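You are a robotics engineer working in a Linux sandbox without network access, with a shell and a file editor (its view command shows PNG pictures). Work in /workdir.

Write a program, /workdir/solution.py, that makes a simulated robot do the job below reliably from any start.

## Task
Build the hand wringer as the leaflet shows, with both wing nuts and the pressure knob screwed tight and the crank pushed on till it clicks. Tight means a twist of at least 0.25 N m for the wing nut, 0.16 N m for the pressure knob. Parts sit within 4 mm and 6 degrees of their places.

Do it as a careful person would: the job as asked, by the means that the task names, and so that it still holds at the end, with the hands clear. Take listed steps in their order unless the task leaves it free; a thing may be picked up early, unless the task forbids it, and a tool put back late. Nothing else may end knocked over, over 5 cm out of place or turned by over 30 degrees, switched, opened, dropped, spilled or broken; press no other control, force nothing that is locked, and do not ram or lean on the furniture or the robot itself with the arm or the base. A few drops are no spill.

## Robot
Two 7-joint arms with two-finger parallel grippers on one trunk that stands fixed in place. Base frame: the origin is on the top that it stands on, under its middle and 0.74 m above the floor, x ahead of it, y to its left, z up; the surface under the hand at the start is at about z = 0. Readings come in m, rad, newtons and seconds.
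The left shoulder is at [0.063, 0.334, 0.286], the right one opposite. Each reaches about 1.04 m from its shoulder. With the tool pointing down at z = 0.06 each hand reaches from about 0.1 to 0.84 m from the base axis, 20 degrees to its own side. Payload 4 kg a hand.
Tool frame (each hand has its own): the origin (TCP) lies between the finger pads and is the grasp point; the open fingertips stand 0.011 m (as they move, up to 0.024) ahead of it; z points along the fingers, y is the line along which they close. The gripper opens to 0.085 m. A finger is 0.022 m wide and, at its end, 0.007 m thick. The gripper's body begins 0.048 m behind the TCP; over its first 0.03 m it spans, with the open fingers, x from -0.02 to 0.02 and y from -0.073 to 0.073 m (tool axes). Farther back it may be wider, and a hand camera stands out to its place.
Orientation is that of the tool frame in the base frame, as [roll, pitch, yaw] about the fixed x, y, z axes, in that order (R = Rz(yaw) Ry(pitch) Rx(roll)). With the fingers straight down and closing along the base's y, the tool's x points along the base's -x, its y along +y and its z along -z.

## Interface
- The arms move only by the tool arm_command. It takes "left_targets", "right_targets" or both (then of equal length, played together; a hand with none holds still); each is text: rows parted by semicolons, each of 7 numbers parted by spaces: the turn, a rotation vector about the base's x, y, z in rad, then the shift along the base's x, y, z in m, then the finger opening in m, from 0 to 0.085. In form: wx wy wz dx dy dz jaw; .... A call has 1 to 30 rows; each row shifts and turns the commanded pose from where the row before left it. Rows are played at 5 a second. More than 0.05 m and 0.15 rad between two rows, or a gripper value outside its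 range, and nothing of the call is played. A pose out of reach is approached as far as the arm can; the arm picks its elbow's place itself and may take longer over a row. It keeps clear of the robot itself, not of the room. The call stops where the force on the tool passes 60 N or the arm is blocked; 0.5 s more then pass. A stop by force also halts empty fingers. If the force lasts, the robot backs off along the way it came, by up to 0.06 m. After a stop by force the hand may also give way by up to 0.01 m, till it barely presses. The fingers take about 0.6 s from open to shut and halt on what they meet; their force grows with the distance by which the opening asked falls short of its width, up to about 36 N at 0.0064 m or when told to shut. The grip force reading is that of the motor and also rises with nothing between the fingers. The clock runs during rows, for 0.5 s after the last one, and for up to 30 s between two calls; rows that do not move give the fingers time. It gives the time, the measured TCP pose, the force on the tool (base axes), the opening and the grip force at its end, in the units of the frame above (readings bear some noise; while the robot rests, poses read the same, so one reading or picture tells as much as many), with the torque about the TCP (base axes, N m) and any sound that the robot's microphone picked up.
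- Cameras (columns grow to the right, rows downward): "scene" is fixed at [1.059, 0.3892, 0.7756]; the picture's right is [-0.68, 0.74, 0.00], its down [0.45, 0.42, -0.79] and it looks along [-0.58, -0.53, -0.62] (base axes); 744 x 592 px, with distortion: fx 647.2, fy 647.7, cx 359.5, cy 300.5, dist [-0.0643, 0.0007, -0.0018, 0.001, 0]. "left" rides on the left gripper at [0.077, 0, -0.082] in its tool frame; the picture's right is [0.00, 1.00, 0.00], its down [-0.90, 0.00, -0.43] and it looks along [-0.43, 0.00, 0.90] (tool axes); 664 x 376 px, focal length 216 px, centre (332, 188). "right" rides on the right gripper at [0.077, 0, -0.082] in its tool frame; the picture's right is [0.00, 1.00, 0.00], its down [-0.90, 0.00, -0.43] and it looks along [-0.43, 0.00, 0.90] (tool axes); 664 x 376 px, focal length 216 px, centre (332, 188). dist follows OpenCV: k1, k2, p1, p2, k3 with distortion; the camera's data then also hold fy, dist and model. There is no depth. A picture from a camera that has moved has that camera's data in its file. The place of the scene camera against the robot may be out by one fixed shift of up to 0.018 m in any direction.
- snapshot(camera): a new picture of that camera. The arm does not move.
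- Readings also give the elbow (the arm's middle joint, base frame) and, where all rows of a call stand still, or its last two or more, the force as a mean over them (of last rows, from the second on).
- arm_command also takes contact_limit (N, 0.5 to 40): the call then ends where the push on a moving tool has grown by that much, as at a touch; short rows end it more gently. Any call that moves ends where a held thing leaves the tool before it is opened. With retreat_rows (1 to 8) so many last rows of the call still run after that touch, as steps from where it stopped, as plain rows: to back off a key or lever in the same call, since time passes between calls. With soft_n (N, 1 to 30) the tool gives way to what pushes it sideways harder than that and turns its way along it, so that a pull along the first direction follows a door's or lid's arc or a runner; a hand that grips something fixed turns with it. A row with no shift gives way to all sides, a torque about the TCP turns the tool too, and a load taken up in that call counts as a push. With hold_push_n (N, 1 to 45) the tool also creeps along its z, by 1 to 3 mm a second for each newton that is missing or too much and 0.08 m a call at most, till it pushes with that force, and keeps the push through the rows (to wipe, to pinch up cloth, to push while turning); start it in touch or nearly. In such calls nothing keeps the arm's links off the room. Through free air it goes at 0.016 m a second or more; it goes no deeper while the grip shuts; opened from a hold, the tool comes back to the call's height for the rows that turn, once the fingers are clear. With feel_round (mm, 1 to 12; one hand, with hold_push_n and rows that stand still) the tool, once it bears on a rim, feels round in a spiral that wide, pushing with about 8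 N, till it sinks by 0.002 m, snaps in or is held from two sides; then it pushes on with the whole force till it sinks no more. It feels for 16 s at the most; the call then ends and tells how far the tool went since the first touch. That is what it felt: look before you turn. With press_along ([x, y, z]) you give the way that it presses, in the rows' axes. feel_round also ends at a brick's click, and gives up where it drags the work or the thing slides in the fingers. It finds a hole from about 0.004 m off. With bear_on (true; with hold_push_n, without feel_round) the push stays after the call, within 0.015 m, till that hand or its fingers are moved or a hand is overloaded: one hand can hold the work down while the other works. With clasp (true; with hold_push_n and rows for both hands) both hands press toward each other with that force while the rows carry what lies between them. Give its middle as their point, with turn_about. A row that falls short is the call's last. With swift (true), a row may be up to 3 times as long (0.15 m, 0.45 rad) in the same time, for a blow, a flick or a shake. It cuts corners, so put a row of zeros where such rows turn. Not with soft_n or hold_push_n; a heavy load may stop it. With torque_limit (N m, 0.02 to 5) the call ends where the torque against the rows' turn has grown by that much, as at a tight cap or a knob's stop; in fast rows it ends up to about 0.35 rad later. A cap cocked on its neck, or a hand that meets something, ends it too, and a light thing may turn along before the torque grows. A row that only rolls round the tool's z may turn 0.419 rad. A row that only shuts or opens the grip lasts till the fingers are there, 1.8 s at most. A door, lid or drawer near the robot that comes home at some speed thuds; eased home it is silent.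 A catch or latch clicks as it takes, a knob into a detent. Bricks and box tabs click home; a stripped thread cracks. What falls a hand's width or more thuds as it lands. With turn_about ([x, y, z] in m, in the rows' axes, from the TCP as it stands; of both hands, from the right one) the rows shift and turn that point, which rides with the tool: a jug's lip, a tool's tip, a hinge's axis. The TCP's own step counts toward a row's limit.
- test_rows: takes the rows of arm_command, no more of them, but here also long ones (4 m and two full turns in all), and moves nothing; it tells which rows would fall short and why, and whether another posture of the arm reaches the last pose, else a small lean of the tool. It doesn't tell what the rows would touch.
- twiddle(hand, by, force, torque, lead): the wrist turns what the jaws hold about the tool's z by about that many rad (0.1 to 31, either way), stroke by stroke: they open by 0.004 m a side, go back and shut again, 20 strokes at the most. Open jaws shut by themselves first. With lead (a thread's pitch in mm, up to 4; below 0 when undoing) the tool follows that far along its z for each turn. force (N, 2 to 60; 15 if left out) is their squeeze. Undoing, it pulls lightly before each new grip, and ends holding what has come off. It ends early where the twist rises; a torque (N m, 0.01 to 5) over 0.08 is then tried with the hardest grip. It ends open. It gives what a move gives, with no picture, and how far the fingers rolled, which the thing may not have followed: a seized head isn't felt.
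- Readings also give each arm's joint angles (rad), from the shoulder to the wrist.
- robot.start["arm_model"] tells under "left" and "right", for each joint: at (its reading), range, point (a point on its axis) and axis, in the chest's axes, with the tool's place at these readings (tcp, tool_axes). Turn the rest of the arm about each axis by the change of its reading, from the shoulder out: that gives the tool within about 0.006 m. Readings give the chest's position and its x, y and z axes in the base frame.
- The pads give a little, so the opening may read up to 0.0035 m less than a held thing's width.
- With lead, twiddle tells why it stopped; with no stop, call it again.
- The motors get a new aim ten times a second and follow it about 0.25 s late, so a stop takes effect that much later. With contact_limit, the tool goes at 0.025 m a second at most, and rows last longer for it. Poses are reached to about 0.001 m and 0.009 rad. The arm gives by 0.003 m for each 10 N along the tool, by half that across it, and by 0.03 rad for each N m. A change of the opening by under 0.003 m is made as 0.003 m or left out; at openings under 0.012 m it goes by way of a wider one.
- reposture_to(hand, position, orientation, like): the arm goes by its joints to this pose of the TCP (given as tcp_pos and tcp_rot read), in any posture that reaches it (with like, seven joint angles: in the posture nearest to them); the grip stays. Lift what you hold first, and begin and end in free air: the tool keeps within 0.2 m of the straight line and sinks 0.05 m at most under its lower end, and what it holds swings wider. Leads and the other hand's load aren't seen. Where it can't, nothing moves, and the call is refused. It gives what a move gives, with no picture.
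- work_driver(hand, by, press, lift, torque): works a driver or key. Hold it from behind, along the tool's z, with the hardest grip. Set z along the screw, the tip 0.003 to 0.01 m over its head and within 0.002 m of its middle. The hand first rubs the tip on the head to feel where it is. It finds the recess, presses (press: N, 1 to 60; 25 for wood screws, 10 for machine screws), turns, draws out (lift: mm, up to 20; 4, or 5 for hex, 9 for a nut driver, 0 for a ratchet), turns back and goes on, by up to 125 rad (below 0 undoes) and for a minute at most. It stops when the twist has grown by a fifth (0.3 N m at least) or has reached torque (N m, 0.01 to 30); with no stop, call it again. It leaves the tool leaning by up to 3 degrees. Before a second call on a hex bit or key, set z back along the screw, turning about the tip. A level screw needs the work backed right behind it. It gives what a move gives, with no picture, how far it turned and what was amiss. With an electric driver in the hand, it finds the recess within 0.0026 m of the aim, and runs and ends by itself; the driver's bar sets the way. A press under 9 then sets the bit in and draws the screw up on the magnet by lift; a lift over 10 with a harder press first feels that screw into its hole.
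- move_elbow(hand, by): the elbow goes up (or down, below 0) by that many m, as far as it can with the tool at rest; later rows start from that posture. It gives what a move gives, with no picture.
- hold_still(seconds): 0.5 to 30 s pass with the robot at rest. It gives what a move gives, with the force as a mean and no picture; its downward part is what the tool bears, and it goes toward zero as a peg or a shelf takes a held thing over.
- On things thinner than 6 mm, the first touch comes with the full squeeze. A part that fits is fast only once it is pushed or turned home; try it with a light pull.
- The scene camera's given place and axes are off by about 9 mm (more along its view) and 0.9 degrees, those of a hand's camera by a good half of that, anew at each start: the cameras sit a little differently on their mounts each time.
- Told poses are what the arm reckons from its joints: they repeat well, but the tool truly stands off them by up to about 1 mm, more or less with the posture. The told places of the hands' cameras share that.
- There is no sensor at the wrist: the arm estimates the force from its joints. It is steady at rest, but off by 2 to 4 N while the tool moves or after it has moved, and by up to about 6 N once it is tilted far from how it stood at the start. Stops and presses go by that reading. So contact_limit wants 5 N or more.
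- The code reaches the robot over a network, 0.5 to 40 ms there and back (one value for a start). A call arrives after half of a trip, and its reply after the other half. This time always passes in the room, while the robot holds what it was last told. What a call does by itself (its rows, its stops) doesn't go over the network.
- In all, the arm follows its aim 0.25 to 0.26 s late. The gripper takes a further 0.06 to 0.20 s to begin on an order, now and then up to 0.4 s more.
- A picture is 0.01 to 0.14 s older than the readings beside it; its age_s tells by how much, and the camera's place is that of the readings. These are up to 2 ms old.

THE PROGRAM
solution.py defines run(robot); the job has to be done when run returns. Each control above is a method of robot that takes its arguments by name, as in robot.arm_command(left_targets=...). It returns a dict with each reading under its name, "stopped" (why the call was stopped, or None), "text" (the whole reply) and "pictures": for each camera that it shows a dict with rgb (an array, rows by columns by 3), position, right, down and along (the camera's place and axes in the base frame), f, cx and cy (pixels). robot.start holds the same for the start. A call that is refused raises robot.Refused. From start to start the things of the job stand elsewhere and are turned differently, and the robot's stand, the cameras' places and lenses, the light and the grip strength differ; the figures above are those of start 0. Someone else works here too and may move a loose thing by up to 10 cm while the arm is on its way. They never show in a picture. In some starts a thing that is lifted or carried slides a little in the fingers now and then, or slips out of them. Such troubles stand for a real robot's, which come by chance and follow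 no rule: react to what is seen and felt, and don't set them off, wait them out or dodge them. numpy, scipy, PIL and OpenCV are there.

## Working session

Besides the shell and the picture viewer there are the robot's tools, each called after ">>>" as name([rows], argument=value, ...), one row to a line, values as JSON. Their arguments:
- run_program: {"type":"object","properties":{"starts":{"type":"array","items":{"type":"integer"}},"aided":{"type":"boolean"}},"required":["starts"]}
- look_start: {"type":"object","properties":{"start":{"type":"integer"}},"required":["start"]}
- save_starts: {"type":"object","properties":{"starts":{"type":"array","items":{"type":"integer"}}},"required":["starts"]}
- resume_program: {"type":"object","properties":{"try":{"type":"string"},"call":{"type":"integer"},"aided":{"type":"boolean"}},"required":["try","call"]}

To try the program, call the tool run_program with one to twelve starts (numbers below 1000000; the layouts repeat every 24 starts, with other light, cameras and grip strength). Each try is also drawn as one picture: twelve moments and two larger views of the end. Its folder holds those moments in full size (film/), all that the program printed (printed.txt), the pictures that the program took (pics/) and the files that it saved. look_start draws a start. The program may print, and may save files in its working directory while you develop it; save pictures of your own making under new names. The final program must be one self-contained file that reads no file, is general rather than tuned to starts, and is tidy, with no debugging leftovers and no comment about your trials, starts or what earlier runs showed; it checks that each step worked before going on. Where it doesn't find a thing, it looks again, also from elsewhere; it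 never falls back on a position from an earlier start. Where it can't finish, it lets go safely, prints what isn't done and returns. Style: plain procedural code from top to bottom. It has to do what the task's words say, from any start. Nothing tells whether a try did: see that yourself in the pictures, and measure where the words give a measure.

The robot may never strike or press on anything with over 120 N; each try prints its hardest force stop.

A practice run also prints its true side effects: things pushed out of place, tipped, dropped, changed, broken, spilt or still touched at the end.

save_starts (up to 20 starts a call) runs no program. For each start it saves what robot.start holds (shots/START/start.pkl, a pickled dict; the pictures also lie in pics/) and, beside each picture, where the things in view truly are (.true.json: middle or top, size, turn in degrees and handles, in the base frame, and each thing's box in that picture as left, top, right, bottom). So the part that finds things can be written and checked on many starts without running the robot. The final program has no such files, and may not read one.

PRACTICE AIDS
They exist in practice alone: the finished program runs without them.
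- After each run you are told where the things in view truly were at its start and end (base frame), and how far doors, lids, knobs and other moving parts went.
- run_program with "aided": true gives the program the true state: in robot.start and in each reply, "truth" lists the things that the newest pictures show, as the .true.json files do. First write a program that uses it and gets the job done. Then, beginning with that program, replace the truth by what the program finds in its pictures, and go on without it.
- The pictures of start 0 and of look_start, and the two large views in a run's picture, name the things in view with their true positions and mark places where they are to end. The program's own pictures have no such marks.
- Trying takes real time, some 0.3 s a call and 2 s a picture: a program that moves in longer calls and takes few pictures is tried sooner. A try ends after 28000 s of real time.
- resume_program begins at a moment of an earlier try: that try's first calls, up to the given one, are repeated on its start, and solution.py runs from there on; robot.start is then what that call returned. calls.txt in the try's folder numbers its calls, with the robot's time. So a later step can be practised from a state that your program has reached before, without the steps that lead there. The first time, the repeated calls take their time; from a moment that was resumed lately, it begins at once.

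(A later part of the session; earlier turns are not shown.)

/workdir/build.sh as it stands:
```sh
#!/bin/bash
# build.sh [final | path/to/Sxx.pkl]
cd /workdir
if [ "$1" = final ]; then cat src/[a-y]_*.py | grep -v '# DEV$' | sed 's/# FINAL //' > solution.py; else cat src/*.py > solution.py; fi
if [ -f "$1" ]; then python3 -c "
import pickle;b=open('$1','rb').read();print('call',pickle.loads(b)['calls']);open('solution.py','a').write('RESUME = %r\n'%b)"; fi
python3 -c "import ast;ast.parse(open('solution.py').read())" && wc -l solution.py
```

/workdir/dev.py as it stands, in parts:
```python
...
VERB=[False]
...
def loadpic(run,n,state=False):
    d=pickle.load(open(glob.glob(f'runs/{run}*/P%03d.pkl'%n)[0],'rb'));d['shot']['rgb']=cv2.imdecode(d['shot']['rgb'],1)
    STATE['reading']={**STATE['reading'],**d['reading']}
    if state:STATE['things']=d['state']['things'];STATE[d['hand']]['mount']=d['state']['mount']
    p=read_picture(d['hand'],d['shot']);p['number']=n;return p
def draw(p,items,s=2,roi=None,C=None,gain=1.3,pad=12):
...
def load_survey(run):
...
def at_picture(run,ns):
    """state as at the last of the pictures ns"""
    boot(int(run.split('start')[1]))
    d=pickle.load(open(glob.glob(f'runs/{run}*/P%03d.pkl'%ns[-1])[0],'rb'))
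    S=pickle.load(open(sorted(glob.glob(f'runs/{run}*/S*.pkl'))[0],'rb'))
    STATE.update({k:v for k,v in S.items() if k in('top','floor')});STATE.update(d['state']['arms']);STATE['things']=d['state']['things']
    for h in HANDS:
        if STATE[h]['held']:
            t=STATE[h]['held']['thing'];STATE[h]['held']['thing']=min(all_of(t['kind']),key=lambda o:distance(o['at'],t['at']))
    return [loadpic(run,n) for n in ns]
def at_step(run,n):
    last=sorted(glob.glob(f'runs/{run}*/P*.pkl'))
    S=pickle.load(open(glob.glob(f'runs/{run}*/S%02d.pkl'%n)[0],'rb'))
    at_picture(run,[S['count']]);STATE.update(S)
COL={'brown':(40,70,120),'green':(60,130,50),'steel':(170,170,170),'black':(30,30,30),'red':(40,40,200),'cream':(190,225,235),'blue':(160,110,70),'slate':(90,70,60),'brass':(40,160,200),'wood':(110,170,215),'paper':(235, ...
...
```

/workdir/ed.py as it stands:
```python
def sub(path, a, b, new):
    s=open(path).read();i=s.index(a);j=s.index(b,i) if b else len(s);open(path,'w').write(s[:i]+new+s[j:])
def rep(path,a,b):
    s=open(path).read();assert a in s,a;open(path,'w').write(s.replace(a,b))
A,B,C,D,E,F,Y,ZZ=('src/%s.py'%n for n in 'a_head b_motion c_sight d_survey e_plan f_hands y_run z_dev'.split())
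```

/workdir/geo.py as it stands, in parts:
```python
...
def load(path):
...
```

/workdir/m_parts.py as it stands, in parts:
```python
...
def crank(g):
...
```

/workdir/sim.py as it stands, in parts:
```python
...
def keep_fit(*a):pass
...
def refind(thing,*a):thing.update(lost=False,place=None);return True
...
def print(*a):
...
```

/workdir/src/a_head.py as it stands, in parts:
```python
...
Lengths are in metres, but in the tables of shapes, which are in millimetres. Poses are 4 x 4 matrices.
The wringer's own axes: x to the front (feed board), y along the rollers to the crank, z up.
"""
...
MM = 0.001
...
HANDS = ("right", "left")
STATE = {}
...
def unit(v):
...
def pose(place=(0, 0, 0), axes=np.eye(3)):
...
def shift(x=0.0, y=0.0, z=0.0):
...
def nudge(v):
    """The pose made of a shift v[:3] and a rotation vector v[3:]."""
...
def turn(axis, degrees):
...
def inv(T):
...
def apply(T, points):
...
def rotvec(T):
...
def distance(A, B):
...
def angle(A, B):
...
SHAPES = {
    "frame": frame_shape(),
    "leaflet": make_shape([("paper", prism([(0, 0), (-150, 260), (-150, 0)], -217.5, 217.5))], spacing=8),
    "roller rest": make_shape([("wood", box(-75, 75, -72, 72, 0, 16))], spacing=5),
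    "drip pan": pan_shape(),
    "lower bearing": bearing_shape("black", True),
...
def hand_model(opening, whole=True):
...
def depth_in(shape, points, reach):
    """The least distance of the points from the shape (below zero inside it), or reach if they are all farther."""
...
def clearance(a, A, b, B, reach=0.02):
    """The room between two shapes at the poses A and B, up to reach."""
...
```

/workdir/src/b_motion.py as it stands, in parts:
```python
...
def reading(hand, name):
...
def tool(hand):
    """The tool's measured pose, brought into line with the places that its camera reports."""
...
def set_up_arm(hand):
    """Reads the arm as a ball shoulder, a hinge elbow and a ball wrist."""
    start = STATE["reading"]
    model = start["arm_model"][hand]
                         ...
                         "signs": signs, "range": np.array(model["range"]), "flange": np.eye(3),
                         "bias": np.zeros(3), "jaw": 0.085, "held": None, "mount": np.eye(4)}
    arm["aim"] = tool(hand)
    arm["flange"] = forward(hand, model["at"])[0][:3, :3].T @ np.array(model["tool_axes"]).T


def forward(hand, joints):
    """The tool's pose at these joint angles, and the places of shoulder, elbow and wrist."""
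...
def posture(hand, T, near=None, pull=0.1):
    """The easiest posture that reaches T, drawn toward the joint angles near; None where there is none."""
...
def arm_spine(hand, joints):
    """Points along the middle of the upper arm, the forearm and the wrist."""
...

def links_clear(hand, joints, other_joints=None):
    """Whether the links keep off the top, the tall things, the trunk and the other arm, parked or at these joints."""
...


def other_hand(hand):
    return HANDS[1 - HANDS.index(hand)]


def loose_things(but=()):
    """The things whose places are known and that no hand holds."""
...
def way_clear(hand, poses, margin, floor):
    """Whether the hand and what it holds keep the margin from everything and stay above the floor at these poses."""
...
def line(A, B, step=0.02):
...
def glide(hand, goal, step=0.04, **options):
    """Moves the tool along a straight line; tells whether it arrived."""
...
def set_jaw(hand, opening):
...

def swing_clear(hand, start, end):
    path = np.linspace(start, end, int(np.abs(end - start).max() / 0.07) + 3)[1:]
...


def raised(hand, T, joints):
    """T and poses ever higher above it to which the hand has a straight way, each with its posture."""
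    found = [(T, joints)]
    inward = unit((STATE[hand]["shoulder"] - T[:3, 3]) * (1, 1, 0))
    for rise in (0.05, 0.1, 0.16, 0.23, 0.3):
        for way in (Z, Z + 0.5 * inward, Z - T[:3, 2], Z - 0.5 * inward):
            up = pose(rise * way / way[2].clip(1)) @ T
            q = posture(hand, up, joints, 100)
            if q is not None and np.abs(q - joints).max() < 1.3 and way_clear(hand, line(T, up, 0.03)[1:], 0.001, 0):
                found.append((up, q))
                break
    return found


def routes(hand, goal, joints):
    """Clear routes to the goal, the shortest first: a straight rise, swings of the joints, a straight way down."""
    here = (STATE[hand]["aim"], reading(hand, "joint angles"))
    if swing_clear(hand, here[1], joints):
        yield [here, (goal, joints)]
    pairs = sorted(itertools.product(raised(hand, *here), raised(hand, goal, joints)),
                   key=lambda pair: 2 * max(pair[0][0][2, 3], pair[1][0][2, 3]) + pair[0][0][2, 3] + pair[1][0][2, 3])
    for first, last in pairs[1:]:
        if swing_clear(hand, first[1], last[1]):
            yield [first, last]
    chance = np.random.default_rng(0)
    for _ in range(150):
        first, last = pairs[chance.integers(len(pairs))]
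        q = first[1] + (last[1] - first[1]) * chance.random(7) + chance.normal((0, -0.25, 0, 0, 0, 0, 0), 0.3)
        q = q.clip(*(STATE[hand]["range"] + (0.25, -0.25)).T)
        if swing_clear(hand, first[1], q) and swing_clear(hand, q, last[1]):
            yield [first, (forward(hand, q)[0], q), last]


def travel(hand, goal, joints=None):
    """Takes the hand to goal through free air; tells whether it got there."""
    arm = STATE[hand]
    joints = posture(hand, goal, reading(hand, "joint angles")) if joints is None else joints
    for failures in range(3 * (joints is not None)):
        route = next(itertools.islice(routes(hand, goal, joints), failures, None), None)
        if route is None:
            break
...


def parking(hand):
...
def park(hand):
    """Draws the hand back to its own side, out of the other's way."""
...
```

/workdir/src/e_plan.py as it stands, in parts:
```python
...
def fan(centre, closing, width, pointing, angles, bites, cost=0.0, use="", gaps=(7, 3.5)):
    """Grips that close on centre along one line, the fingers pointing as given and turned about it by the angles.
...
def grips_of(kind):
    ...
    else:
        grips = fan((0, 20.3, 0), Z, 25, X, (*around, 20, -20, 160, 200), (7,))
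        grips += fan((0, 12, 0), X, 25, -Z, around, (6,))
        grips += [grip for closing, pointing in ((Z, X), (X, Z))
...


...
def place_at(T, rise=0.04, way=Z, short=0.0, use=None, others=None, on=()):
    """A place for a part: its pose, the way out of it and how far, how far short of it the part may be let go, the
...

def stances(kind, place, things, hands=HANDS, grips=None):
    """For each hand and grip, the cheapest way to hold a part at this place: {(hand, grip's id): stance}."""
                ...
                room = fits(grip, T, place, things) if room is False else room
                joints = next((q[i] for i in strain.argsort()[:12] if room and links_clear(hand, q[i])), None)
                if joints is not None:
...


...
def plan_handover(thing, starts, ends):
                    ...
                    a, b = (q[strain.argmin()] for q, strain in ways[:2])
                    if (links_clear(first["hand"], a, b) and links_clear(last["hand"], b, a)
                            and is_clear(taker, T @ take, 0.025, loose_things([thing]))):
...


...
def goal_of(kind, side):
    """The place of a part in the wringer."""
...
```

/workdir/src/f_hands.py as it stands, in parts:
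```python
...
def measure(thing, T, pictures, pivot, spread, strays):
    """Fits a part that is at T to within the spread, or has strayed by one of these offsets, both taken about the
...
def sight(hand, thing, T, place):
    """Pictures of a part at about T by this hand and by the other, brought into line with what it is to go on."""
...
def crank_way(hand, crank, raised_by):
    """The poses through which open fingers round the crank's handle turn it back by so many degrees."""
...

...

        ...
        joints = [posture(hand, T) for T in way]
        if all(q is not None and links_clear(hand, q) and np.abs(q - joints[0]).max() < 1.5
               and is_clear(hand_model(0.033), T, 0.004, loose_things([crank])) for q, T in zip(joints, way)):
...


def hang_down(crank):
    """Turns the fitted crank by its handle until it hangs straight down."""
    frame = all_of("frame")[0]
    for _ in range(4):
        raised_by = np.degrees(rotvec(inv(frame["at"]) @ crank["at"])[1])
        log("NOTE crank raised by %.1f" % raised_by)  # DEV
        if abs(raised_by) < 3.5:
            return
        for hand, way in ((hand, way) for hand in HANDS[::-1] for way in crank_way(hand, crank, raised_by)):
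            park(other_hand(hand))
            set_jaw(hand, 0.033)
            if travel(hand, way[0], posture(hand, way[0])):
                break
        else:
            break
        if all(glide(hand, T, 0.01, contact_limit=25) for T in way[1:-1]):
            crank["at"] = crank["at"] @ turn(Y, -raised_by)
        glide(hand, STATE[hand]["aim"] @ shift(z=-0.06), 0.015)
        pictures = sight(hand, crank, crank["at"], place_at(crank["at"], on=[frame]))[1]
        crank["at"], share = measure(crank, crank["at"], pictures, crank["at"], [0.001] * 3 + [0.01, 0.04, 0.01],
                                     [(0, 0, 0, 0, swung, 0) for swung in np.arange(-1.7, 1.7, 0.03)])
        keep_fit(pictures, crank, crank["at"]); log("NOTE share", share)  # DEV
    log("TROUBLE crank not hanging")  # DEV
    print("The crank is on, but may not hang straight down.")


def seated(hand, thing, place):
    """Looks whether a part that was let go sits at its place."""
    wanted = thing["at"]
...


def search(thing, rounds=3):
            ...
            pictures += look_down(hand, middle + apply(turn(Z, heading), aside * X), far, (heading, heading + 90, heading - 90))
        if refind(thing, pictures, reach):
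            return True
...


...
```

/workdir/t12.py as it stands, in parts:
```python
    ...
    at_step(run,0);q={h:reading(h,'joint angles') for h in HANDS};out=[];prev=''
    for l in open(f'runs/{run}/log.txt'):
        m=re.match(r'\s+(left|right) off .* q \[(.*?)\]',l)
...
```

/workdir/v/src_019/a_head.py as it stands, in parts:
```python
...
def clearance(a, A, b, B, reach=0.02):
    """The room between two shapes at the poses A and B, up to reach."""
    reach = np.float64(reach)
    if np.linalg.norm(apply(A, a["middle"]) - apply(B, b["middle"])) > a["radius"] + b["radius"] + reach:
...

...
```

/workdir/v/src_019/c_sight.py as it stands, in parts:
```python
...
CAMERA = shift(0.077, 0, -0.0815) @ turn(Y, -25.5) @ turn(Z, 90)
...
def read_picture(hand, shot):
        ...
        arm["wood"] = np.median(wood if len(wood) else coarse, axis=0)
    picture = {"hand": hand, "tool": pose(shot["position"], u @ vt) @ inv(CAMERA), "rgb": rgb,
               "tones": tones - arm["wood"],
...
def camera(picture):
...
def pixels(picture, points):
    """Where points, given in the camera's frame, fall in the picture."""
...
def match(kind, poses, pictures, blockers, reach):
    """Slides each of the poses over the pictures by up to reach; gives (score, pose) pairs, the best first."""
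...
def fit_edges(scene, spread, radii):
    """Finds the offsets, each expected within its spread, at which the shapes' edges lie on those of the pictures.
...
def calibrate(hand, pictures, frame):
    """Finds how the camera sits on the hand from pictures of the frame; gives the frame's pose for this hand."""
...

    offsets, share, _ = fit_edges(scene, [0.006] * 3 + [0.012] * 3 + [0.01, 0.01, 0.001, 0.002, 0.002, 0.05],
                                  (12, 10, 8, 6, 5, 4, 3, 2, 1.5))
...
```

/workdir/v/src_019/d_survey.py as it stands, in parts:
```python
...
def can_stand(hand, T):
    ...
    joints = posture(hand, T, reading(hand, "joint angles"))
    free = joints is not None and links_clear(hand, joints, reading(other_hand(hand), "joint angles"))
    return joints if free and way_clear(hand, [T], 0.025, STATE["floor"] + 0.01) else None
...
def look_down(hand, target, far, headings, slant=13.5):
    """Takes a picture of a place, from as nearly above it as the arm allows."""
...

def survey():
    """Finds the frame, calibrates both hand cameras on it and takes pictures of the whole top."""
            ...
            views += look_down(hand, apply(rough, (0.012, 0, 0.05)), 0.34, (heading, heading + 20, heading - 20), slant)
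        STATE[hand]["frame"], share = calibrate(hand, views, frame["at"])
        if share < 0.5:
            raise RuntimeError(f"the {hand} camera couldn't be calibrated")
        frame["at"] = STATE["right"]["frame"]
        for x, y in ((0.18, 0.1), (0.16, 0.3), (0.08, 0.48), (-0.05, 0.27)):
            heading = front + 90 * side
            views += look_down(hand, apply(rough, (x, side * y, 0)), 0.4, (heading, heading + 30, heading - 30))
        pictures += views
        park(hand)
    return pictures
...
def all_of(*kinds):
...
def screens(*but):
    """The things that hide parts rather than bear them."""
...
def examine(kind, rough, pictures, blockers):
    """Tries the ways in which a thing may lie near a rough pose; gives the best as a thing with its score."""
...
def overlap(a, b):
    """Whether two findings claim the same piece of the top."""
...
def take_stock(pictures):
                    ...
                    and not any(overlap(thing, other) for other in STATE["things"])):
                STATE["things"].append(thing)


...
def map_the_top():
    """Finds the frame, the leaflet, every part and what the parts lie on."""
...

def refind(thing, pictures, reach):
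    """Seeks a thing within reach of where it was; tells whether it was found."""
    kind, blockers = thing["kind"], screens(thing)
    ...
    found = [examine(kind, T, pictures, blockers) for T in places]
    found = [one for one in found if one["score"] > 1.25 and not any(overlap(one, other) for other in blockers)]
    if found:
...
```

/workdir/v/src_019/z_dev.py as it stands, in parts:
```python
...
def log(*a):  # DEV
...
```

```bash
cd /workdir; python3 - <<'EOF'
from ed import *
sub(B,"def links_clear","def other_hand",'''def link_room(hand, joints, other_joints=None):
    """The room that the links have to spare from the top, the tall things, the trunk and the other arm, which is
    parked or at these joint angles."""
    spine, other = arm_spine(hand, joints), other_hand(hand)
    ours, theirs = (np.linspace(STATE[one]["shoulder"] * (1, 1, 0), STATE[one]["shoulder"], 8) for one in (hand, other))
    theirs = np.vstack([theirs, theirs + 0.3 * Z if other_joints is None else arm_spine(other, other_joints)])
    return min(spine[:20, 2].min() - 0.065, cdist(spine, np.linspace(0 * Z, 0.9 * Z, 20)).min() - 0.115,
               cdist(spine, theirs).min() - 0.145, cdist(spine[18:], ours).min() - 0.125,
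               *(depth_in(SHAPES[thing["kind"]], apply(inv(thing["at"]), spine[2:20]), 0.1) - 0.065
                 for thing in STATE["things"] if thing["kind"] in ("frame", "leaflet")))


def room_now(hand, joints):
    return link_room(hand, joints, reading(other_hand(hand), "joint angles"))


''')
sub(B,"def swing_clear","def travel",'''def raised(hand, T, joints):
    """T and poses ever higher above it to which the hand has a straight way, each with its posture."""
    found, least = [(T, joints)], min(0, room_now(hand, joints) - 0.003)
    inward = unit((STATE[hand]["shoulder"] - T[:3, 3]) * (1, 1, 0))
    for rise in (0.05, 0.1, 0.16, 0.23, 0.3):
        for way in (Z, Z + 0.5 * inward, Z - T[:3, 2], Z - 0.5 * inward):
            up = pose(rise * way / way[2].clip(1)) @ T
            q = posture(hand, up, joints, 100)
            if (q is not None and np.abs(q - joints).max() < 1.3 and room_now(hand, q) > least
                    and way_clear(hand, line(T, up, 0.03)[1:], 0.001, 0)):
                found.append((up, q))
                break
    return found


def routes(hand, goal, joints):
    """Clear routes to the goal, the shortest first: a straight rise, swings of the joints, a straight way down."""
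    here = (STATE[hand]["aim"], reading(hand, "joint angles"))
    least = min(0, room_now(hand, here[1]) - 0.003, room_now(hand, joints) - 0.003)

    def swing_clear(start, end, margin=0.02):
        path = np.linspace(start, end, int(np.abs(end - start).max() / 0.07) + 3)[1:]
        return (all(room_now(hand, q) > least for q in path[::2])
                and way_clear(hand, (forward(hand, q)[0] for q in path[::-1]), margin, STATE["floor"]))

    if swing_clear(here[1], joints):
        yield [here, (goal, joints)]
    pairs = sorted(itertools.product(raised(hand, *here), raised(hand, goal, joints)),
                   key=lambda pair: 2 * max(pair[0][0][2, 3], pair[1][0][2, 3]) + pair[0][0][2, 3] + pair[1][0][2, 3])
    for first, last in pairs[1:]:
        if swing_clear(first[1], last[1]):
            yield [first, last]
    chance = np.random.default_rng(0)
    for margin in [0.02] * 150 + [0.01] * 250:
        first, last = pairs[chance.integers(len(pairs))]
        q = first[1] + (last[1] - first[1]) * chance.random(7) + chance.normal((0, -0.25, 0, 0, 0, 0, 0), 0.3)
        q = q.clip(*(STATE[hand]["range"] + (0.25, -0.25)).T)
        if swing_clear(first[1], q, margin) and swing_clear(q, last[1], margin):
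            yield [first, (forward(hand, q)[0], q), last]


''')
rep(D,'links_clear(hand, joints, reading(other_hand(hand), "joint angles"))','room_now(hand, joints) > 0')
rep(E,'room and links_clear(hand, q[i])','room and link_room(hand, q[i]) > 0')
rep(E,'links_clear(first["hand"], a, b) and links_clear(last["hand"], b, a)','link_room(first["hand"], a, b) > 0 and link_room(last["hand"], b, a) > 0')
rep(F,'links_clear(hand, q) and','link_room(hand, q) > 0 and')
EOF
cat > psim.sh <<'EOF'
#!/bin/bash
# psim.sh names... -> runs the kinematic sim two at a time
export OMP_NUM_THREADS=1 OPENBLAS_NUM_THREADS=1
printf '%s\n' "$@" | xargs -P2 -I{} sh -c 'timeout 900 python3 sim.py {} 2>&1 | tail -12 | cut -c1-240'
EOF
chmod +x psim.sh; ./psim.sh 019_start{48,49,50,51,52,53,54,55}; ls runs/007_start39 | head -30 | tr '\n' ' '
```

```text
019_start49 sim 1091 cpu 60 
019_start48 sim 1152 cpu 74 
    upper roller x1 4s refused no way
    crank x2 21s TROUBLE the left hand found no way to its goal
019_start50 sim 1116 cpu 61 
019_start51 sim 1168 cpu 75 
    crank x2 16s TROUBLE the left hand found no way to its goal
019_start52 sim 1234 cpu 85 
    pressure knob x6 25s refused no way | SIM short right meets ['pick_up', 'go', 'travel', 'glide'] | TROUBLE the right hand found no way to its goal
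019_start53 sim 1097 cpu 78 
    crank x2 20s TROUBLE the left hand found no way to its goal
019_start54 sim 1082 cpu 75 
    crank x2 23s TROUBLE the left hand found no way to its goal
019_start55 sim 1092 cpu 66 
P000.pkl P001.pkl P002.pkl P003.pkl P004.pkl P005.pkl P006.pkl P007.pkl P008.pkl P009.pkl P010.pkl P011.pkl P012.pkl P013.pkl P014.pkl P015.pkl P016.pkl P017.pkl calls.txt film film.png log.txt pics printed.txt solution.py 
```

```bash
cd /workdir; python3 - <<'EOF'
from ed import *
rep(B,'''    theirs = np.vstack([theirs, theirs + 0.3 * Z if other_joints is None else arm_spine(other, other_joints)])''','''    theirs = np.vstack([theirs, STATE[other]["parked"] if other_joints is None else arm_spine(other, other_joints)])''')
rep(B,'''@ np.array(model["tool_axes"]).T
''','''@ np.array(model["tool_axes"]).T
    arm["parked"] = arm_spine(hand, posture(hand, parking(hand)))
''')
rep(E,'''                joints = next((q[i] for i in strain.argsort()[:12] if room and link_room(hand, q[i]) > 0), None)
                if joints is not None:
                    cost = extra + room[0] + 0.4 * strain.min() + 0.5 * (0.7 - joints[3]).clip(0) + sum(
                        one == hand and angle(B, end) < 25 and distance(B, end) < 0.03 for one, B in STATE["mishaps"])
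''','''                effort, joints = easiest(hand, q, strain) if room else (None, None)
                if joints is not None:
                    cost = extra + room[0] + effort + sum(
                        one == hand and angle(B, end) < 25 and distance(B, end) < 0.03 for one, B in STATE["mishaps"])
''')
rep(E,'def stances(','''def easiest(hand, q, strain):
    """What the easiest of these postures costs in which the links have room, and its joint angles."""
    best = (np.inf, None)
    for i in strain.argsort()[:12]:
        if 0.4 * strain[i] < best[0]:
            room = link_room(hand, q[i])
            cost = 0.4 * strain[i] + 0.5 * max(0, 0.7 - q[i, 3]) + 60 * max(0, 0.025 - room)
            best = (cost, q[i]) if room > 0 and cost < best[0] else best
    return best


def stances(''')
rep('dev.py',"at_picture(run,[S['count']]);STATE.update(S)","at_picture(run,[S['count']]);STATE.update(S);STATE.setdefault('mishaps',[])\n    for h in HANDS:STATE[h]['parked']=arm_spine(h,posture(h,parking(h)))")
EOF
cat > t13.py <<'EOF'
exec(open('dev.py').read())
at_step('019_start54' if 0 else '019_start48',15);STATE['things']=[t for t in STATE['things'] if t['kind']!='feed board']
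th=all_of('crank')[0];things=loose_things([th]);g=goal_of('crank',0)
s=stances('crank',place_at(th['at']),things)
for c,T in g['poses']:
    e=stances('crank',{**g,'poses':[(c,T)]},things)
    p=sorted((round(s[k]['cost']+e[k]['cost']+e[k]['grip']['cost']+.7*(k[0]=='left'),1),k[0],str(e[k]['grip']['at'][:3,2].round(2)),round(e[k]['cost'],1),round(link_room(k[0],e[k]['joints']),3)) for k in e if k in s)
    print(round(np.degrees(rotvec(inv(g['at'])@T)[1])),len(e),str(p[:2]).replace('np.float64',''))
EOF
python3 t13.py
```

```text
0 14 []
30 16 [((5.1), 'left', '[1. 0. 0.]', (4.4), (0.007)), ((5.1), 'left', '[1. 0. 0.]', (4.4), (0.007))]
-30 14 []
45 20 [((3.1), 'left', '[1. 0. 0.]', (2.4), (0.025)), ((3.1), 'left', '[1. 0. 0.]', (2.4), (0.025))]
-45 20 []
65 8 []
-65 14 []
90 12 []
-90 16 []
```

```bash
cd /workdir; cat > t13.py <<'EOF'
exec(open('dev.py').read())
at_step('019_start48',15);STATE['things']=[t for t in STATE['things'] if t['kind']!='feed board']
th=all_of('crank')[0];things=loose_things([th]);g=goal_of('crank',0)
print(sorted({(tuple(x['at'][:3,2].round(2).tolist()),abs(round(x['at'][2,1]))) for x in grips_of('crank') if x['use']==''}))
T=g['at']@turn(Y,90)
for y in (20.3,):
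  for a in (0,-10,-15,-20,-30,-45):
    for x in fan((0,y,0),Z,25,X,(a,),(7,),gaps=(3.5,)):
        H=T@x['at'];m=hand_model(x['opening'])
        print(y,a,H[:3,2].round(2),H[:3,0].round(1),'self %.1f'%(1e3*clearance(hand_model(.028),x['at'],SHAPES['crank'],np.eye(4),.002)),[(t['kind'],round(1e3*c,1)) for t in things for c in [float(clearance(m,H,SHAPES[t['kind']],t['at'],.006))] if c<.006])
EOF
python3 t13.py
```

```text
[((-1.0, 0.0, 0.0), 1), ((-0.71, -0.71, 0.0), 1), ((0.0, -1.0, 0.0), 0), ((0.0, -0.71, -0.71), 0), ((0.0, 0.0, -1.0), 0), ((0.0, 0.71, -0.71), 0), ((0.0, 0.71, 0.71), 0), ((0.0, 1.0, -0.0), 0), ((0.71, -0.71, 0.0), 1), ((1.0, 0.0, 0.0), 1)]
20.3 0 [ 0. -0. -1.] [-0.  1. -0.] self 1.5 [('frame', -2.7), ('top bar', -7.0), ('wing nut', -6.5), ('washer', -7.4)]
20.3 0 [ 0. -0. -1.] [ 0. -1.  0.] self 1.5 [('frame', -5.5), ('top bar', -6.0), ('wing nut', -15.5), ('washer', -1.0)]
20.3 -10 [ 0.   -0.18 -0.98] [-0.   1.  -0.2] self 1.5 [('top bar', 1.6), ('wing nut', 5.7)]
20.3 -10 [ 0.   -0.18 -0.98] [ 0.  -1.   0.2] self 1.5 [('frame', -6.4), ('wing nut', -6.5), ('washer', 4.7)]
20.3 -15 [ 0.   -0.26 -0.97] [-0.   1.  -0.3] self 1.1 []
20.3 -15 [ 0.   -0.26 -0.97] [ 0.  -1.   0.3] self 1.1 [('frame', -3.8), ('wing nut', -0.9)]
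20.3 -20 [ 0.   -0.34 -0.94] [-0.   0.9 -0.3] self 0.8 []
20.3 -20 [ 0.   -0.34 -0.94] [ 0.  -0.9  0.3] self 0.8 [('frame', 6.0), ('wing nut', 0.5)]
20.3 -30 [ 0.   -0.5  -0.87] [-0.   0.9 -0.5] self 0.6 []
20.3 -30 [ 0.   -0.5  -0.87] [ 0.  -0.9  0.5] self 0.6 []
20.3 -45 [ 0.   -0.71 -0.71] [-0.   0.7 -0.7] self 0.9 []
20.3 -45 [ 0.   -0.71 -0.71] [ 0.  -0.7  0.7] self 0.9 []
```

```bash
cd /workdir; python3 - <<'EOF'
from ed import *
rep(E,"grips = fan((0, 20.3, 0), Z, 25, X, (*around, 20, -20, 160, 200), (7,))","grips = fan((0, 20.3, 0), Z, 25, X, around, (7,)) + fan((0, 22, 0), Z, 25, X, (-18, -30, 198, 210), (7,), 0.2)")
rep(E,"grips += fan((0, 12, 0), X, 25, -Z, around, (6,))","grips += fan((0, 12, 0), X, 25, -Z, (*around, -25, -65), (6,))")
EOF
cat > t13.py <<'EOF'
exec(open('dev.py').read())
for run in ('019_start48','019_start49'):
  at_step(run,15);STATE['things']=[t for t in STATE['things'] if t['kind']!='feed board']
  th=all_of('crank')[0];things=loose_things([th]);g=goal_of('crank',0)
  s=stances('crank',place_at(th['at']),things)
  for c,T in g['poses']:
    e=stances('crank',{**g,'poses':[(c,T)]},things)
    p=sorted((round(s[k]['cost']+e[k]['cost']+e[k]['grip']['cost']+.7*(k[0]=='left'),1),k[0],str(e[k]['grip']['at'][:3,2].round(2)),round(e[k]['cost'],1),round(link_room(k[0],e[k]['joints']),3)) for k in e if k in s)
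    print(round(np.degrees(rotvec(inv(g['at'])@T)[1])),len(e),str(p[:1]).replace('np.float64',''))
EOF
python3 t13.py
cat > t14.py <<'EOF'
exec(open('dev.py').read())
for run in sys.argv[1:]:
    P=load_survey(run);survey=lambda:P;map_the_top();pickle.dump((STATE['things'],STATE['top']),open('v/%s.state'%run,'wb'));print(run,[(t['kind'][:7],round(t.get('score',0),1)) for t in STATE['things']])
EOF
export OMP_NUM_THREADS=1 OPENBLAS_NUM_THREADS=1; python3 t14.py 007_start39 007_start41 & python3 t14.py 007_start44 007_start45; wait
```

```text
0 34 []
30 28 [((5.1), 'left', '[1. 0. 0.]', (4.4), (0.007))]
-30 34 []
45 40 [((3.1), 'left', '[1. 0. 0.]', (2.4), (0.025))]
-45 40 []
65 28 [((2.3), 'right', '[ 0.95 -0.31  0.  ]', (1.9), 0.035)]
-65 34 []
90 28 [((2.1), 'right', '[ 0.95 -0.31  0.  ]', (1.7), 0.035)]
-90 32 []
0 30 []
30 28 []
-30 36 []
45 32 [((4.9), 'right', '[ 0.87 -0.5   0.  ]', (4.1), (0.005))]
-45 36 []
65 28 [((2.2), 'right', '[ 0.95 -0.31  0.  ]', (1.9), (0.033))]
-65 30 []
90 30 [((2.1), 'right', '[ 0.95 -0.31  0.  ]', (1.7), 0.035)]
-90 20 []
007_start44 [('frame', 0), ('leaflet', np.float64(0.5)), ('feed bo', np.float64(2.3)), ('top bar', np.float64(2.2)), ('leaf sp', np.float64(2.0)), ('drip pa', np.float64(1.7)), ('lower r', np.float64(1.5)), ('upper r', np.float64(1.4)), ('wing nu', np.float64(2.3)), ('upper b', np.float64(2.2)), ('upper b', np.float64(2.1)), ('wing nu', np.float64(2.0)), ('crank', np.float64(1.9)), ('washer', np.float64(1.8)), ('washer', np.float64(1.7)), ('lower b', np.float64(1.7)), ('pressur', np.float64(1.7)), ('lower b', np.float64(1.6)), ('rack', np.float64(1.9)), ('roller ', 0)]
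007_start45 [('frame', 0), ('leaflet', np.float64(0.5)), ('top bar', np.float64(2.3)), ('feed bo', np.float64(2.0)), ('leaf sp', np.float64(1.8)), ('lower r', np.float64(1.6)), ('upper r', np.float64(1.5)), ('drip pa', np.float64(1.4)), ('wing nu', np.float64(2.2)), ('upper b', np.float64(2.2)), ('upper b', np.float64(2.1)), ('wing nu', np.float64(2.1)), ('washer', np.float64(1.8)), ('lower b', np.float64(1.8)), ('crank', np.float64(1.7)), ('pressur', np.float64(1.6)), ('lower b', np.float64(1.6)), ('washer', np.float64(1.6)), ('rack', np.float64(1.8)), ('roller ', 0)]
007_start39 [('frame', 0), ('leaflet', np.float64(0.6)), ('top bar', np.float64(2.3)), ('feed bo', np.float64(2.0)), ('leaf sp', np.float64(1.9)), ('drip pa', np.float64(1.7)), ('lower r', np.float64(1.5)), ('upper r', np.float64(1.4)), ('upper b', np.float64(2.3)), ('wing nu', np.float64(2.2)), ('upper b', np.float64(2.2)), ('wing nu', np.float64(2.1)), ('lower b', np.float64(1.9)), ('crank', np.float64(1.8)), ('pressur', np.float64(1.8)), ('washer', np.float64(1.7)), ('washer', np.float64(1.7)), ('lower b', np.float64(1.4)), ('rack', np.float64(1.8)), ('roller ', 0)]
007_start41 [('frame', 0), ('leaflet', np.float64(0.5)), ('feed bo', np.float64(2.3)), ('top bar', np.float64(2.2)), ('leaf sp', np.float64(1.9)), ('drip pa', np.float64(1.7)), ('lower r', np.float64(1.5)), ('upper r', np.float64(1.5)), ('wing nu', np.float64(2.4)), ('upper b', np.float64(2.3)), ('upper b', np.float64(2.3)), ('crank', np.float64(2.0)), ('wing nu', np.float64(1.9)), ('washer', np.float64(1.7)), ('lower b', np.float64(1.7)), ('washer', np.float64(1.7)), ('lower b', np.float64(1.7)), ('pressur', np.float64(1.6)), ('rack', np.float64(1.8)), ('roller ', 0)]
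```

```bash
cd /workdir; python3 - <<'EOF'
import re,glob,numpy as np,collections
best=collections.defaultdict(list);false=collections.defaultdict(list)
for f in sorted(glob.glob('runs/019*/log.txt')):
    J=[];on=False
    for l in open(f):
        if 'CHECKPOINT' in l:on=True;J=[]
        m=re.match(r'\s+judge (.*?) \[(.*?)\] \[.*?\] (\S+) score (\S+) share (\S+)',l)
        if m and on:J.append((float(m[4]),m[1],np.array(m[2].split(),float),float(m[5])))
        elif J and not l.strip().startswith(('sweep','judge')):
            J.sort(key=lambda j:-j[0]);b=J[0];best[b[1]].append((b[0],f[14:16]))
            o=[j[0] for j in J if np.linalg.norm(j[2]-b[2])>0.02]
            if o:false[b[1]].append(max(o))
            J=[]
for k in best:print(k,'true',sorted(best[k])[:5],'med %.2f'%np.median([b[0] for b in best[k]]),'false',sorted(false[k])[-4:])
EOF
grep -n "judge upper roller\|judge lower roller\|^picture" runs/019_start55/log.txt | awk -F: '$1>1100' | head -14 | cut -c1-150
```

```text
drip pan true [(1.62, '55'), (1.64, '50'), (1.67, '52'), (1.71, '53'), (1.74, '48')] med 1.73 false [1.01, 1.53]
lower bearing true [(1.29, '55'), (1.63, '55'), (1.64, '48'), (1.65, '55'), (1.69, '50')] med 1.81 false [0.64, 0.71, 0.73, 0.74]
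lower roller true [(0.3, '49'), (0.65, '49'), (0.98, '49'), (1.06, '54'), (1.19, '54')] med 1.70 false [1.57, 1.58, 1.58, 1.61]
upper roller true [(0.9, '55'), (0.93, '55'), (0.93, '55'), (0.97, '55'), (1.02, '55')] med 1.08 false [0.79, 0.81, 0.84, 0.84]
upper bearing true [(1.28, '48'), (2.19, '48'), (2.35, '48'), (2.35, '52'), (2.36, '50')] med 2.41 false [0.78, 0.8, 0.83, 0.84]
wing nut true [(2.09, '53'), (2.15, '52'), (2.27, '50'), (2.31, '52'), (2.34, '49')] med 2.37 false [0.81, 0.83, 0.83, 1.06]
top bar true [(2.34, '52'), (2.39, '49'), (2.39, '50'), (2.4, '53'), (2.42, '48')] med 2.40 false []
leaf spring true [(1.9, '49'), (2.01, '52'), (2.04, '53'), (2.05, '50'), (2.1, '48')] med 2.04 false [1.4, 1.42, 1.49, 1.5]
washer true [(1.92, '53'), (1.93, '50'), (1.93, '53'), (1.99, '48'), (2.0, '48')] med 2.01 false [0.7, 0.72, 0.76, 0.78]
pressure knob true [(1.29, '49'), (1.31, '49'), (1.61, '52'), (1.66, '53'), (1.72, '49')] med 1.69 false [0.96, 1.0, 1.01, 1.04]
feed board true [(0.9, '53'), (1.0, '48'), (1.08, '48'), (1.08, '48'), (1.96, '53')] med 2.11 false [1.06, 1.07, 1.08, 1.09]
crank true [(1.65, '53'), (1.67, '52'), (1.71, '50'), (1.72, '53'), (1.81, '52')] med 1.72 false [1.12, 1.13, 1.23, 1.27]
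1101:picture 44 left cam-aim [ 0.056 -0.405  0.583] cam-tcp [ 0.201 -0.242  0.46 ]
1103:picture 45 right cam-aim [ 0.427  0.087 -0.405] cam-tcp [ 0.189  0.212 -0.405]
1129:picture 46 left cam-aim [ 0.262 -0.194 -0.344] cam-tcp [ 0.289 -0.061  0.157]
1131:picture 47 right cam-aim [-0.206  0.513  0.06 ] cam-tcp [ 0.415  0.328 -0.245]
1157:picture 48 right cam-aim [ 0.001 -0.486  0.154] cam-tcp [ 0.113 -0.099 -0.211]
1164:picture 49 right cam-aim [-0.257  0.186 -0.105] cam-tcp [-0.122  0.208 -0.225]
1167:    judge lower roller [ 0.354 -0.495  0.02 ] [-0.  0.  1.] 95 score 1.46 share 0.54
1168:    judge lower roller [ 0.355 -0.494  0.025] [ 0. -0.  1.] 95 score 1.70 share 0.77
1169:    judge lower roller [ 0.365 -0.494  0.02 ] [-0. -0.  1.] -85 score 1.09 share 0.39
1170:    judge lower roller [ 0.354 -0.498  0.02 ] [-0.  0.  1.] 91 score 0.84 share 0.20
1171:    judge lower roller [ 0.388 -0.492  0.025] [-0.  0.  1.] -85 score 1.57 share 0.72
1172:    judge lower roller [ 0.387 -0.493  0.02 ] [-0. -0.  1.] -85 score 1.35 share 0.51
1173:    judge lower roller [ 0.374 -0.493  0.025] [0. 0. 1.] 95 score 1.19 share 0.49
1174:    judge lower roller [ 0.374 -0.494  0.02 ] [0. 0. 1.] 95 score 1.09 share 0.40
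```

```bash
cd /workdir; python3 - <<'EOF'
import re,glob,numpy as np
for f in sorted(glob.glob('runs/019*/log.txt')+glob.glob('runs/007*/log.txt')):
    J=[]
    for l in open(f):
        if 'CHECKPOINT' in l:break
        m=re.match(r'\s+judge (lower roller|upper roller) \[(.*?)\] \[.*?\] (\S+) score (\S+) share (\S+)',l)
        if m:J.append((float(m[4]),m[1],float(m[3]),float(m[5])))
    L=sorted(j for j in J if j[1][0]=='l')[::-1];U=sorted(j for j in J if j[1][0]=='u')[::-1]
    if L:print(f[5:16],L[0][0],L[0][3],[(j[0],j[3]) for j in L if abs((j[2]-L[0][2]+180)%360-180)>90][:1],'upper',U[0][0],U[0][3])
EOF
grep -n "judge upper roller\|^picture" runs/019_start55/log.txt | awk -F: '$1>1250' | grep -B2 -A3 -m1 judge | cut -c1-150
```

```text
019_start48 1.7 0.86 [(1.55, 0.77)] upper 1.57 0.86
019_start49 1.79 0.82 [(1.53, 0.74)] upper 1.52 0.82
019_start50 1.71 0.81 [(1.52, 0.71)] upper 1.43 0.8
019_start51 1.77 0.85 [(1.62, 0.73)] upper 1.51 0.83
019_start52 1.56 0.67 [(1.44, 0.58)] upper 1.39 0.7
019_start53 1.66 0.85 [(1.44, 0.74)] upper 1.51 0.84
019_start54 1.3 0.7 [(1.14, 0.61)] upper 1.43 0.8
019_start55 1.53 0.67 [(1.45, 0.6)] upper 1.31 0.64
1257:picture 54 right cam-aim [ 0.093 -0.541 -0.309] cam-tcp [0.322 0.387 0.222]
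1264:picture 55 right cam-aim [ 0.166  0.423 -0.405] cam-tcp [0.22  0.302 0.138]
1267:    judge upper roller [ 0.379 -0.572  0.02 ] [-0. -0.  1.] 95 score 1.13 share 0.49
1268:    judge upper roller [ 0.379 -0.572  0.02 ] [0.    0.001 1.   ] -86 score 1.13 share 0.49
1269:    judge upper roller [ 0.378 -0.572  0.025] [-0.     0.002  1.   ] 95 score 1.20 share 0.56
1270:    judge upper roller [ 0.377 -0.572  0.025] [ 0.    -0.001  1.   ] -85 score 1.20 share 0.55
```

```bash
cd /workdir; cat > t13.py <<'EOF'
exec(open('dev.py').read())
ims=[]
for run,ns,k in (('019_start55',[54,55],'upper roller'),('019_start48',None,'upper roller')):
    if ns is None:
        import re;L=open(f'runs/{run}/log.txt').read();i=L.index('refound upper roller');ns=[int(x) for x in re.findall(r'picture (\d+)',L[:i])[-2:]]
    P=at_picture(run,ns);th=all_of(k)[0];VERB[0]=0
    e=examine(k,th['at'],P,screens(th));print(e['score'],match(k,[e['at']],P,screens(th),0)[0][0],[match(k,[e['at']],[p],screens(th),0)[0][0] for p in P])
    ims.append(np.hstack([draw(p,[(k,e['at'])],s=1) for p in P]))
    for p in P:
        u=pixels(p,apply(inv(camera(p))@e['at'],np.array([(0,y,.02) for y in np.linspace(-.08,.08,9)]))).astype(int);u=u[(u[:,1]>0)&(u[:,1]<376)&(u[:,0]>0)&(u[:,0]<664)]
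        print(np.median(p['tones'][u[:,1],u[:,0]],0),STATE[p['hand']]['wood'])
cv2.imwrite('v/a.png',np.vstack(ims))
EOF
python3 t13.py
```

```text
1.1972609118171502 0.6405551433563232 [0.6371787786483765, 0.6440335512161255]
[-0.343  0.509 -0.174] [ 0.186 -0.405  4.96 ]
[-0.342  0.513 -0.287] [ 0.186 -0.405  4.96 ]
1.456072311214422 0.674064576625824 [0.6987836956977844, 0.6484479904174805]
[-0.318  0.484 -0.192] [ 0.207 -0.412  5.031]
[-0.325  0.502 -0.219] [ 0.207 -0.412  5.031]
```

View /workdir/v/a.png

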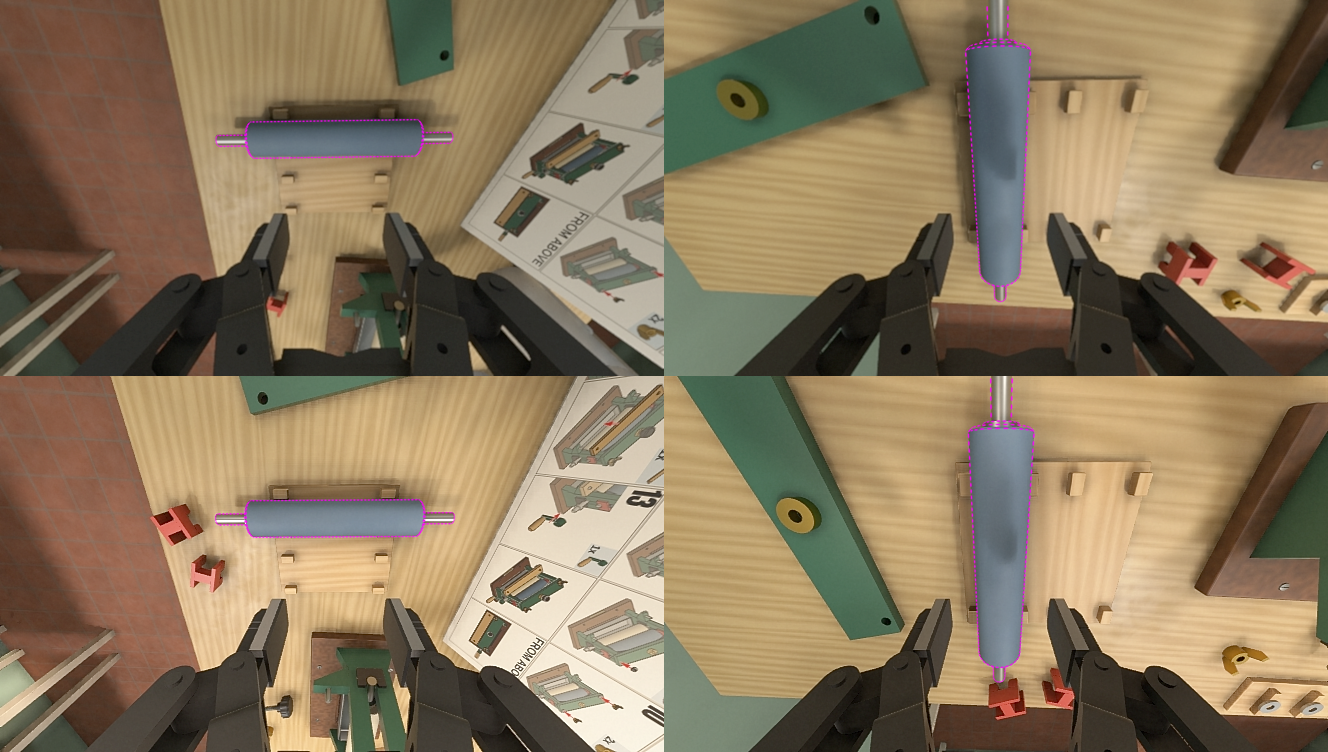

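```bash
cd /workdir; cat > t13.py <<'EOF'
exec(open('dev.py').read())
for s in range(48,56):
  run='019_start%d'%s;at_step(run,0);fr=all_of('frame')[0]['at'];n=STATE['count']+1
  P=[loadpic(run,k) for k in range(n)]
  d=pickle.load(open(f'runs/{run}/P000.pkl','rb'))['shot']
  if s in(48,55):print({k:v for k,v in d.items() if k not in('rgb','position','right','down','along')})
  for h in HANDS:
    V=[p for p in P if p['hand']==h];V=V[-8:-4];m=STATE[h]['mount'];F0=STATE[h]['frame']
    def scene(x):
        return [({**p,'lens':p['lens']+np.array([[x[12],0,x[13]],[0,x[12],x[14]],[0,0,0]])},SHAPES['frame'],F0@nudge(x[6:12]),p['tool']@CAMERA@m@nudge(x[:6]),p['hands']) for p in V]
    o,sh0,_=fit_edges(scene,[0.006]*3+[0.012]*3+[0.01,0.01,0.001,0.002,0.002,0.05]+[1e-6]*3,(2,1.5))
    o,sh,sg=fit_edges(scene,[0.006]*3+[0.012]*3+[0.01,0.01,0.001,0.002,0.002,0.05]+[5,5,5],(4,3,2,2,1.5))
    print(s,h,'f %.1f'%V[0]['lens'][0,0],'%.2f -> %.2f'%(sh0,sh),o[12:].round(2),sg[12:].round(2),(o[:3]/MM).round(1),'z %.1f'%(F0[2,3]/MM),(m[:3,3]/MM).round(1))
EOF
python3 t13.py
```

```text
{'f': 215.6, 'cx': 332.0, 'cy': 188.0, 'age_s': 0.04}
48 right f 215.6 0.83 -> 0.83 [ 1.27 -0.16  0.11] [0.37 0.27 0.31] [-0.   0.7 -1.8] z 0.2 [-1.3 -1.   3.8]
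48 left f 215.6 0.82 -> 0.82 [ 0.91 -0.38 -0.47] [0.39 0.3  0.31] [-0.1 -0.1 -1.3] z 0.8 [-1.9 -2.5  1.2]
49 right f 215.6 0.80 -> 0.81 [ 1.09 -0.09 -0.46] [0.39 0.29 0.34] [ 0.   0.5 -1.7] z 0.0 [ 1.7 -3.5  1.7]
49 left f 215.6 0.72 -> 0.73 [ 0.89  0.32 -1.55] [0.43 0.32 0.35] [-0.3  0.4 -1.7] z -0.1 [-2.9  0.5 -6.9]
50 right f 215.6 0.80 -> 0.81 [ 1.19 -0.56 -0.47] [0.39 0.29 0.34] [-0.   0.6 -1.8] z 0.1 [ 0.   3.7 -3.5]
50 left f 215.6 0.62 -> 0.62 [ 1.35 -0.01 -1.32] [0.47 0.37 0.36] [-0.4 -0.1 -1.6] z 0.2 [ 2.2  1.  -1.3]
51 right f 215.6 0.81 -> 0.81 [ 0.84  0.44 -0.06] [0.37 0.29 0.32] [ 0.1  0.4 -1.3] z 0.3 [-2.2  2.4 -0.7]
51 left f 215.6 0.82 -> 0.82 [ 0.63  0.26 -0.8 ] [0.37 0.32 0.32] [-0.1  0.  -0.9] z 0.1 [ 0.   1.9 -8.2]
52 right f 215.6 0.77 -> 0.78 [ 0.75  1.06 -0.65] [0.41 0.3  0.34] [ 0.3  0.3 -1.2] z 0.0 [-2.1  2.4 -0.9]
52 left f 215.6 0.81 -> 0.82 [ 1.36 -1.21 -0.6 ] [0.4  0.29 0.33] [-0.1  0.5 -2.1] z -0.9 [-3.1  2.3 -3. ]
53 right f 215.6 0.84 -> 0.84 [0.8  0.53 0.09] [0.36 0.26 0.31] [ 0.1  0.4 -1. ] z -0.2 [-1.4 -0.3  8.2]
53 left f 215.6 0.80 -> 0.80 [ 1.09  0.91 -0.6 ] [0.41 0.31 0.33] [-0.1  0.1 -1.3] z 0.2 [ 3.   9.8 -0.7]
54 right f 215.6 0.82 -> 0.82 [ 0.38  0.14 -1.37] [0.4  0.3  0.34] [ 0.1  0.1 -0.9] z -0.8 [-5.6 -0.7 -5.5]
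54 left f 215.6 0.76 -> 0.76 [ 0.68  0.11 -0.64] [0.41 0.31 0.32] [-0.1  0.  -1. ] z 0.5 [-0.1  4.   1.5]
{'f': 215.6, 'cx': 332.0, 'cy': 188.0, 'age_s': 0.099}
55 right f 215.6 0.68 -> 0.69 [ 0.88 -0.75 -0.64] [0.43 0.32 0.36] [-0.1  0.5 -1.2] z -1.6 [-1.2  2.9  2. ]
55 left f 215.6 0.80 -> 0.81 [ 0.52 -0.07 -0.38] [0.37 0.24 0.31] [-0.1  0.3 -1. ] z 0.6 [-5.5 -0.7  2.2]
```

```bash
cd /workdir; python3 - <<'EOF'
from ed import *
rep(B,'"bias": np.zeros(3), "jaw"','"bias": np.zeros(3), "datum": np.zeros(3), "jaw"')
rep(C,'pose(shot["position"], u @ vt) @ inv(CAMERA)','pose(shot["position"] + arm["datum"], u @ vt) @ inv(CAMERA)')
rep(C,"[0.01, 0.01, 0.001, 0.002, 0.002, 0.05]","[0.01, 0.01, 0.0015, 0.002, 0.002, 0.05]")
rep(D,'''        STATE[hand]["frame"], share = calibrate(hand, views, frame["at"])
        if share < 0.5:
            raise RuntimeError(f"the {hand} camera couldn't be calibrated")
        frame["at"] = STATE["right"]["frame"]
        for x, y in ((0.18, 0.1), (0.16, 0.3), (0.08, 0.48), (-0.05, 0.27)):
            heading = front + 90 * side
            views += look_down(hand, apply(rough, (x, side * y, 0)), 0.4, (heading, heading + 30, heading - 30))
        pictures += views
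''','''        found, share = calibrate(hand, views, frame["at"])
        if share < 0.45:
            raise RuntimeError(f"the {hand} camera couldn't be calibrated")
        if hand == "right":
            frame["at"] = shift(z=-found[2, 3]) @ found
        pictures += views
        set_datum(hand, (frame["at"] - found)[:3, 3], pictures)
        for x, y in ((0.18, 0.1), (0.16, 0.3), (0.08, 0.48), (-0.05, 0.27)):
            heading = front + 90 * side
            pictures += look_down(hand, apply(rough, (x, side * y, 0)), 0.4, (heading, heading + 30, heading - 30))
''')
rep(D,'''def survey():''','''def set_datum(hand, offset, pictures):
    """Shifts all that an arm reckons by an offset, so that both arms agree on where the frame stands."""
    arm = STATE[hand]
    arm.update(datum=offset, bias=arm["bias"] + offset, aim=pose(offset) @ arm["aim"])
    for picture in pictures:
        if picture["hand"] == hand:
            picture["tool"] = pose(offset) @ picture["tool"]


def survey():''')
rep(D,'''                STATE["things"].append(thing)
''','''                STATE["things"].append({**thing, "usual": thing["score"]})
''')
rep(D,'def refind(thing, pictures, reach):\n    """Seeks a thing within reach of where it was; tells whether it was found."""','def refind(thing, pictures, reach, doubt=0.7):\n    """Seeks a thing within reach of where it was, asking for this share of its usual score; tells whether it was found."""')
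rep(D,'''one["score"] > 1.25 and not any(overlap(one, other) for other in blockers)]''','''one["score"] > doubt * min(thing["usual"], 1.8)
             and not any(overlap(one, other) for other in blockers)]''')
rep(F,"if refind(thing, pictures, reach):","if refind(thing, pictures, reach, 0.6 if hand == second else 0.7):")
sub(F,"def hang_down","def seated",'''def hang_down(crank):
    """Turns the fitted crank by its handle until it is seen to hang straight down."""
    frame, hand = all_of("frame")[0], min(HANDS, key=lambda hand: distance(tool(hand), crank["at"]))
    for _ in range(5):
        pictures = sight(hand, crank, crank["at"], place_at(crank["at"], on=[frame]))[1]
        T, share = measure(crank, crank["at"], pictures, crank["at"], [0.001] * 3 + [0.01, 0.04, 0.01],
                           [(0, 0, 0, 0, swung, 0) for swung in np.arange(-2, 2, 0.03)])
        keep_fit(pictures, crank, T); log("NOTE share", share)  # DEV
        if share > 0.35:
            crank["at"] = T
        raised_by = np.degrees(rotvec(inv(frame["at"]) @ crank["at"])[1])
        log("NOTE crank raised by %.1f" % raised_by)  # DEV
        if abs(raised_by) < 3:
            return
        for hand, way in ((hand, way) for hand in HANDS for way in crank_way(hand, crank, raised_by)):
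            park(other_hand(hand))
            set_jaw(hand, 0.033)
            if travel(hand, way[0], posture(hand, way[0])):
                break
        else:
            break
        if all(glide(hand, T, 0.01, contact_limit=25) for T in way[1:-1]):
            crank["at"] = crank["at"] @ turn(Y, -raised_by)
        glide(hand, STATE[hand]["aim"] @ shift(z=-0.06), 0.015)
    raise RuntimeError("the crank is on, but doesn't hang straight down")


''')
rep('dev.py',"STATE.setdefault('mishaps',[])\n","STATE.setdefault('mishaps',[])\n    for t in STATE['things']:t.setdefault('usual',t.get('score'))\n")
rep('dev.py',"STATE.update(d['state']['arms']);","[STATE[h].update(d['state']['arms'][h]) for h in HANDS];")
rep('dev.py',"STATE.update(S);STATE.setd","[STATE[h].update(S.pop(h)) for h in HANDS];STATE.update(S);STATE.setd")
rep('dev.py',"    p=read_picture(d['hand'],d['shot']);p['number']=n","    STATE[d['hand']]['datum']=d['state']['arms'][d['hand']].get('datum',np.zeros(3)) if 'arms' in d['state'] else np.zeros(3)\n    p=read_picture(d['hand'],d['shot']);p['number']=n")
EOF
./psim.sh 007_start{39,41,44,45} 019_start{48,52}; ./build.sh
```

```text
007_start39 sim 1113 cpu 68 
007_start41 sim 1163 cpu 81 
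007_start44 sim 1037 cpu 71 
    FATAL pressure knob: the pressure knob couldn't be brought to its place
    pressure knob x12 32s 
007_start45 sim 1102 cpu 60 
019_start48 sim 1084 cpu 49 
    upper roller x1 3s refused no way
019_start52 sim 1049 cpu 62 
2088 solution.py
```

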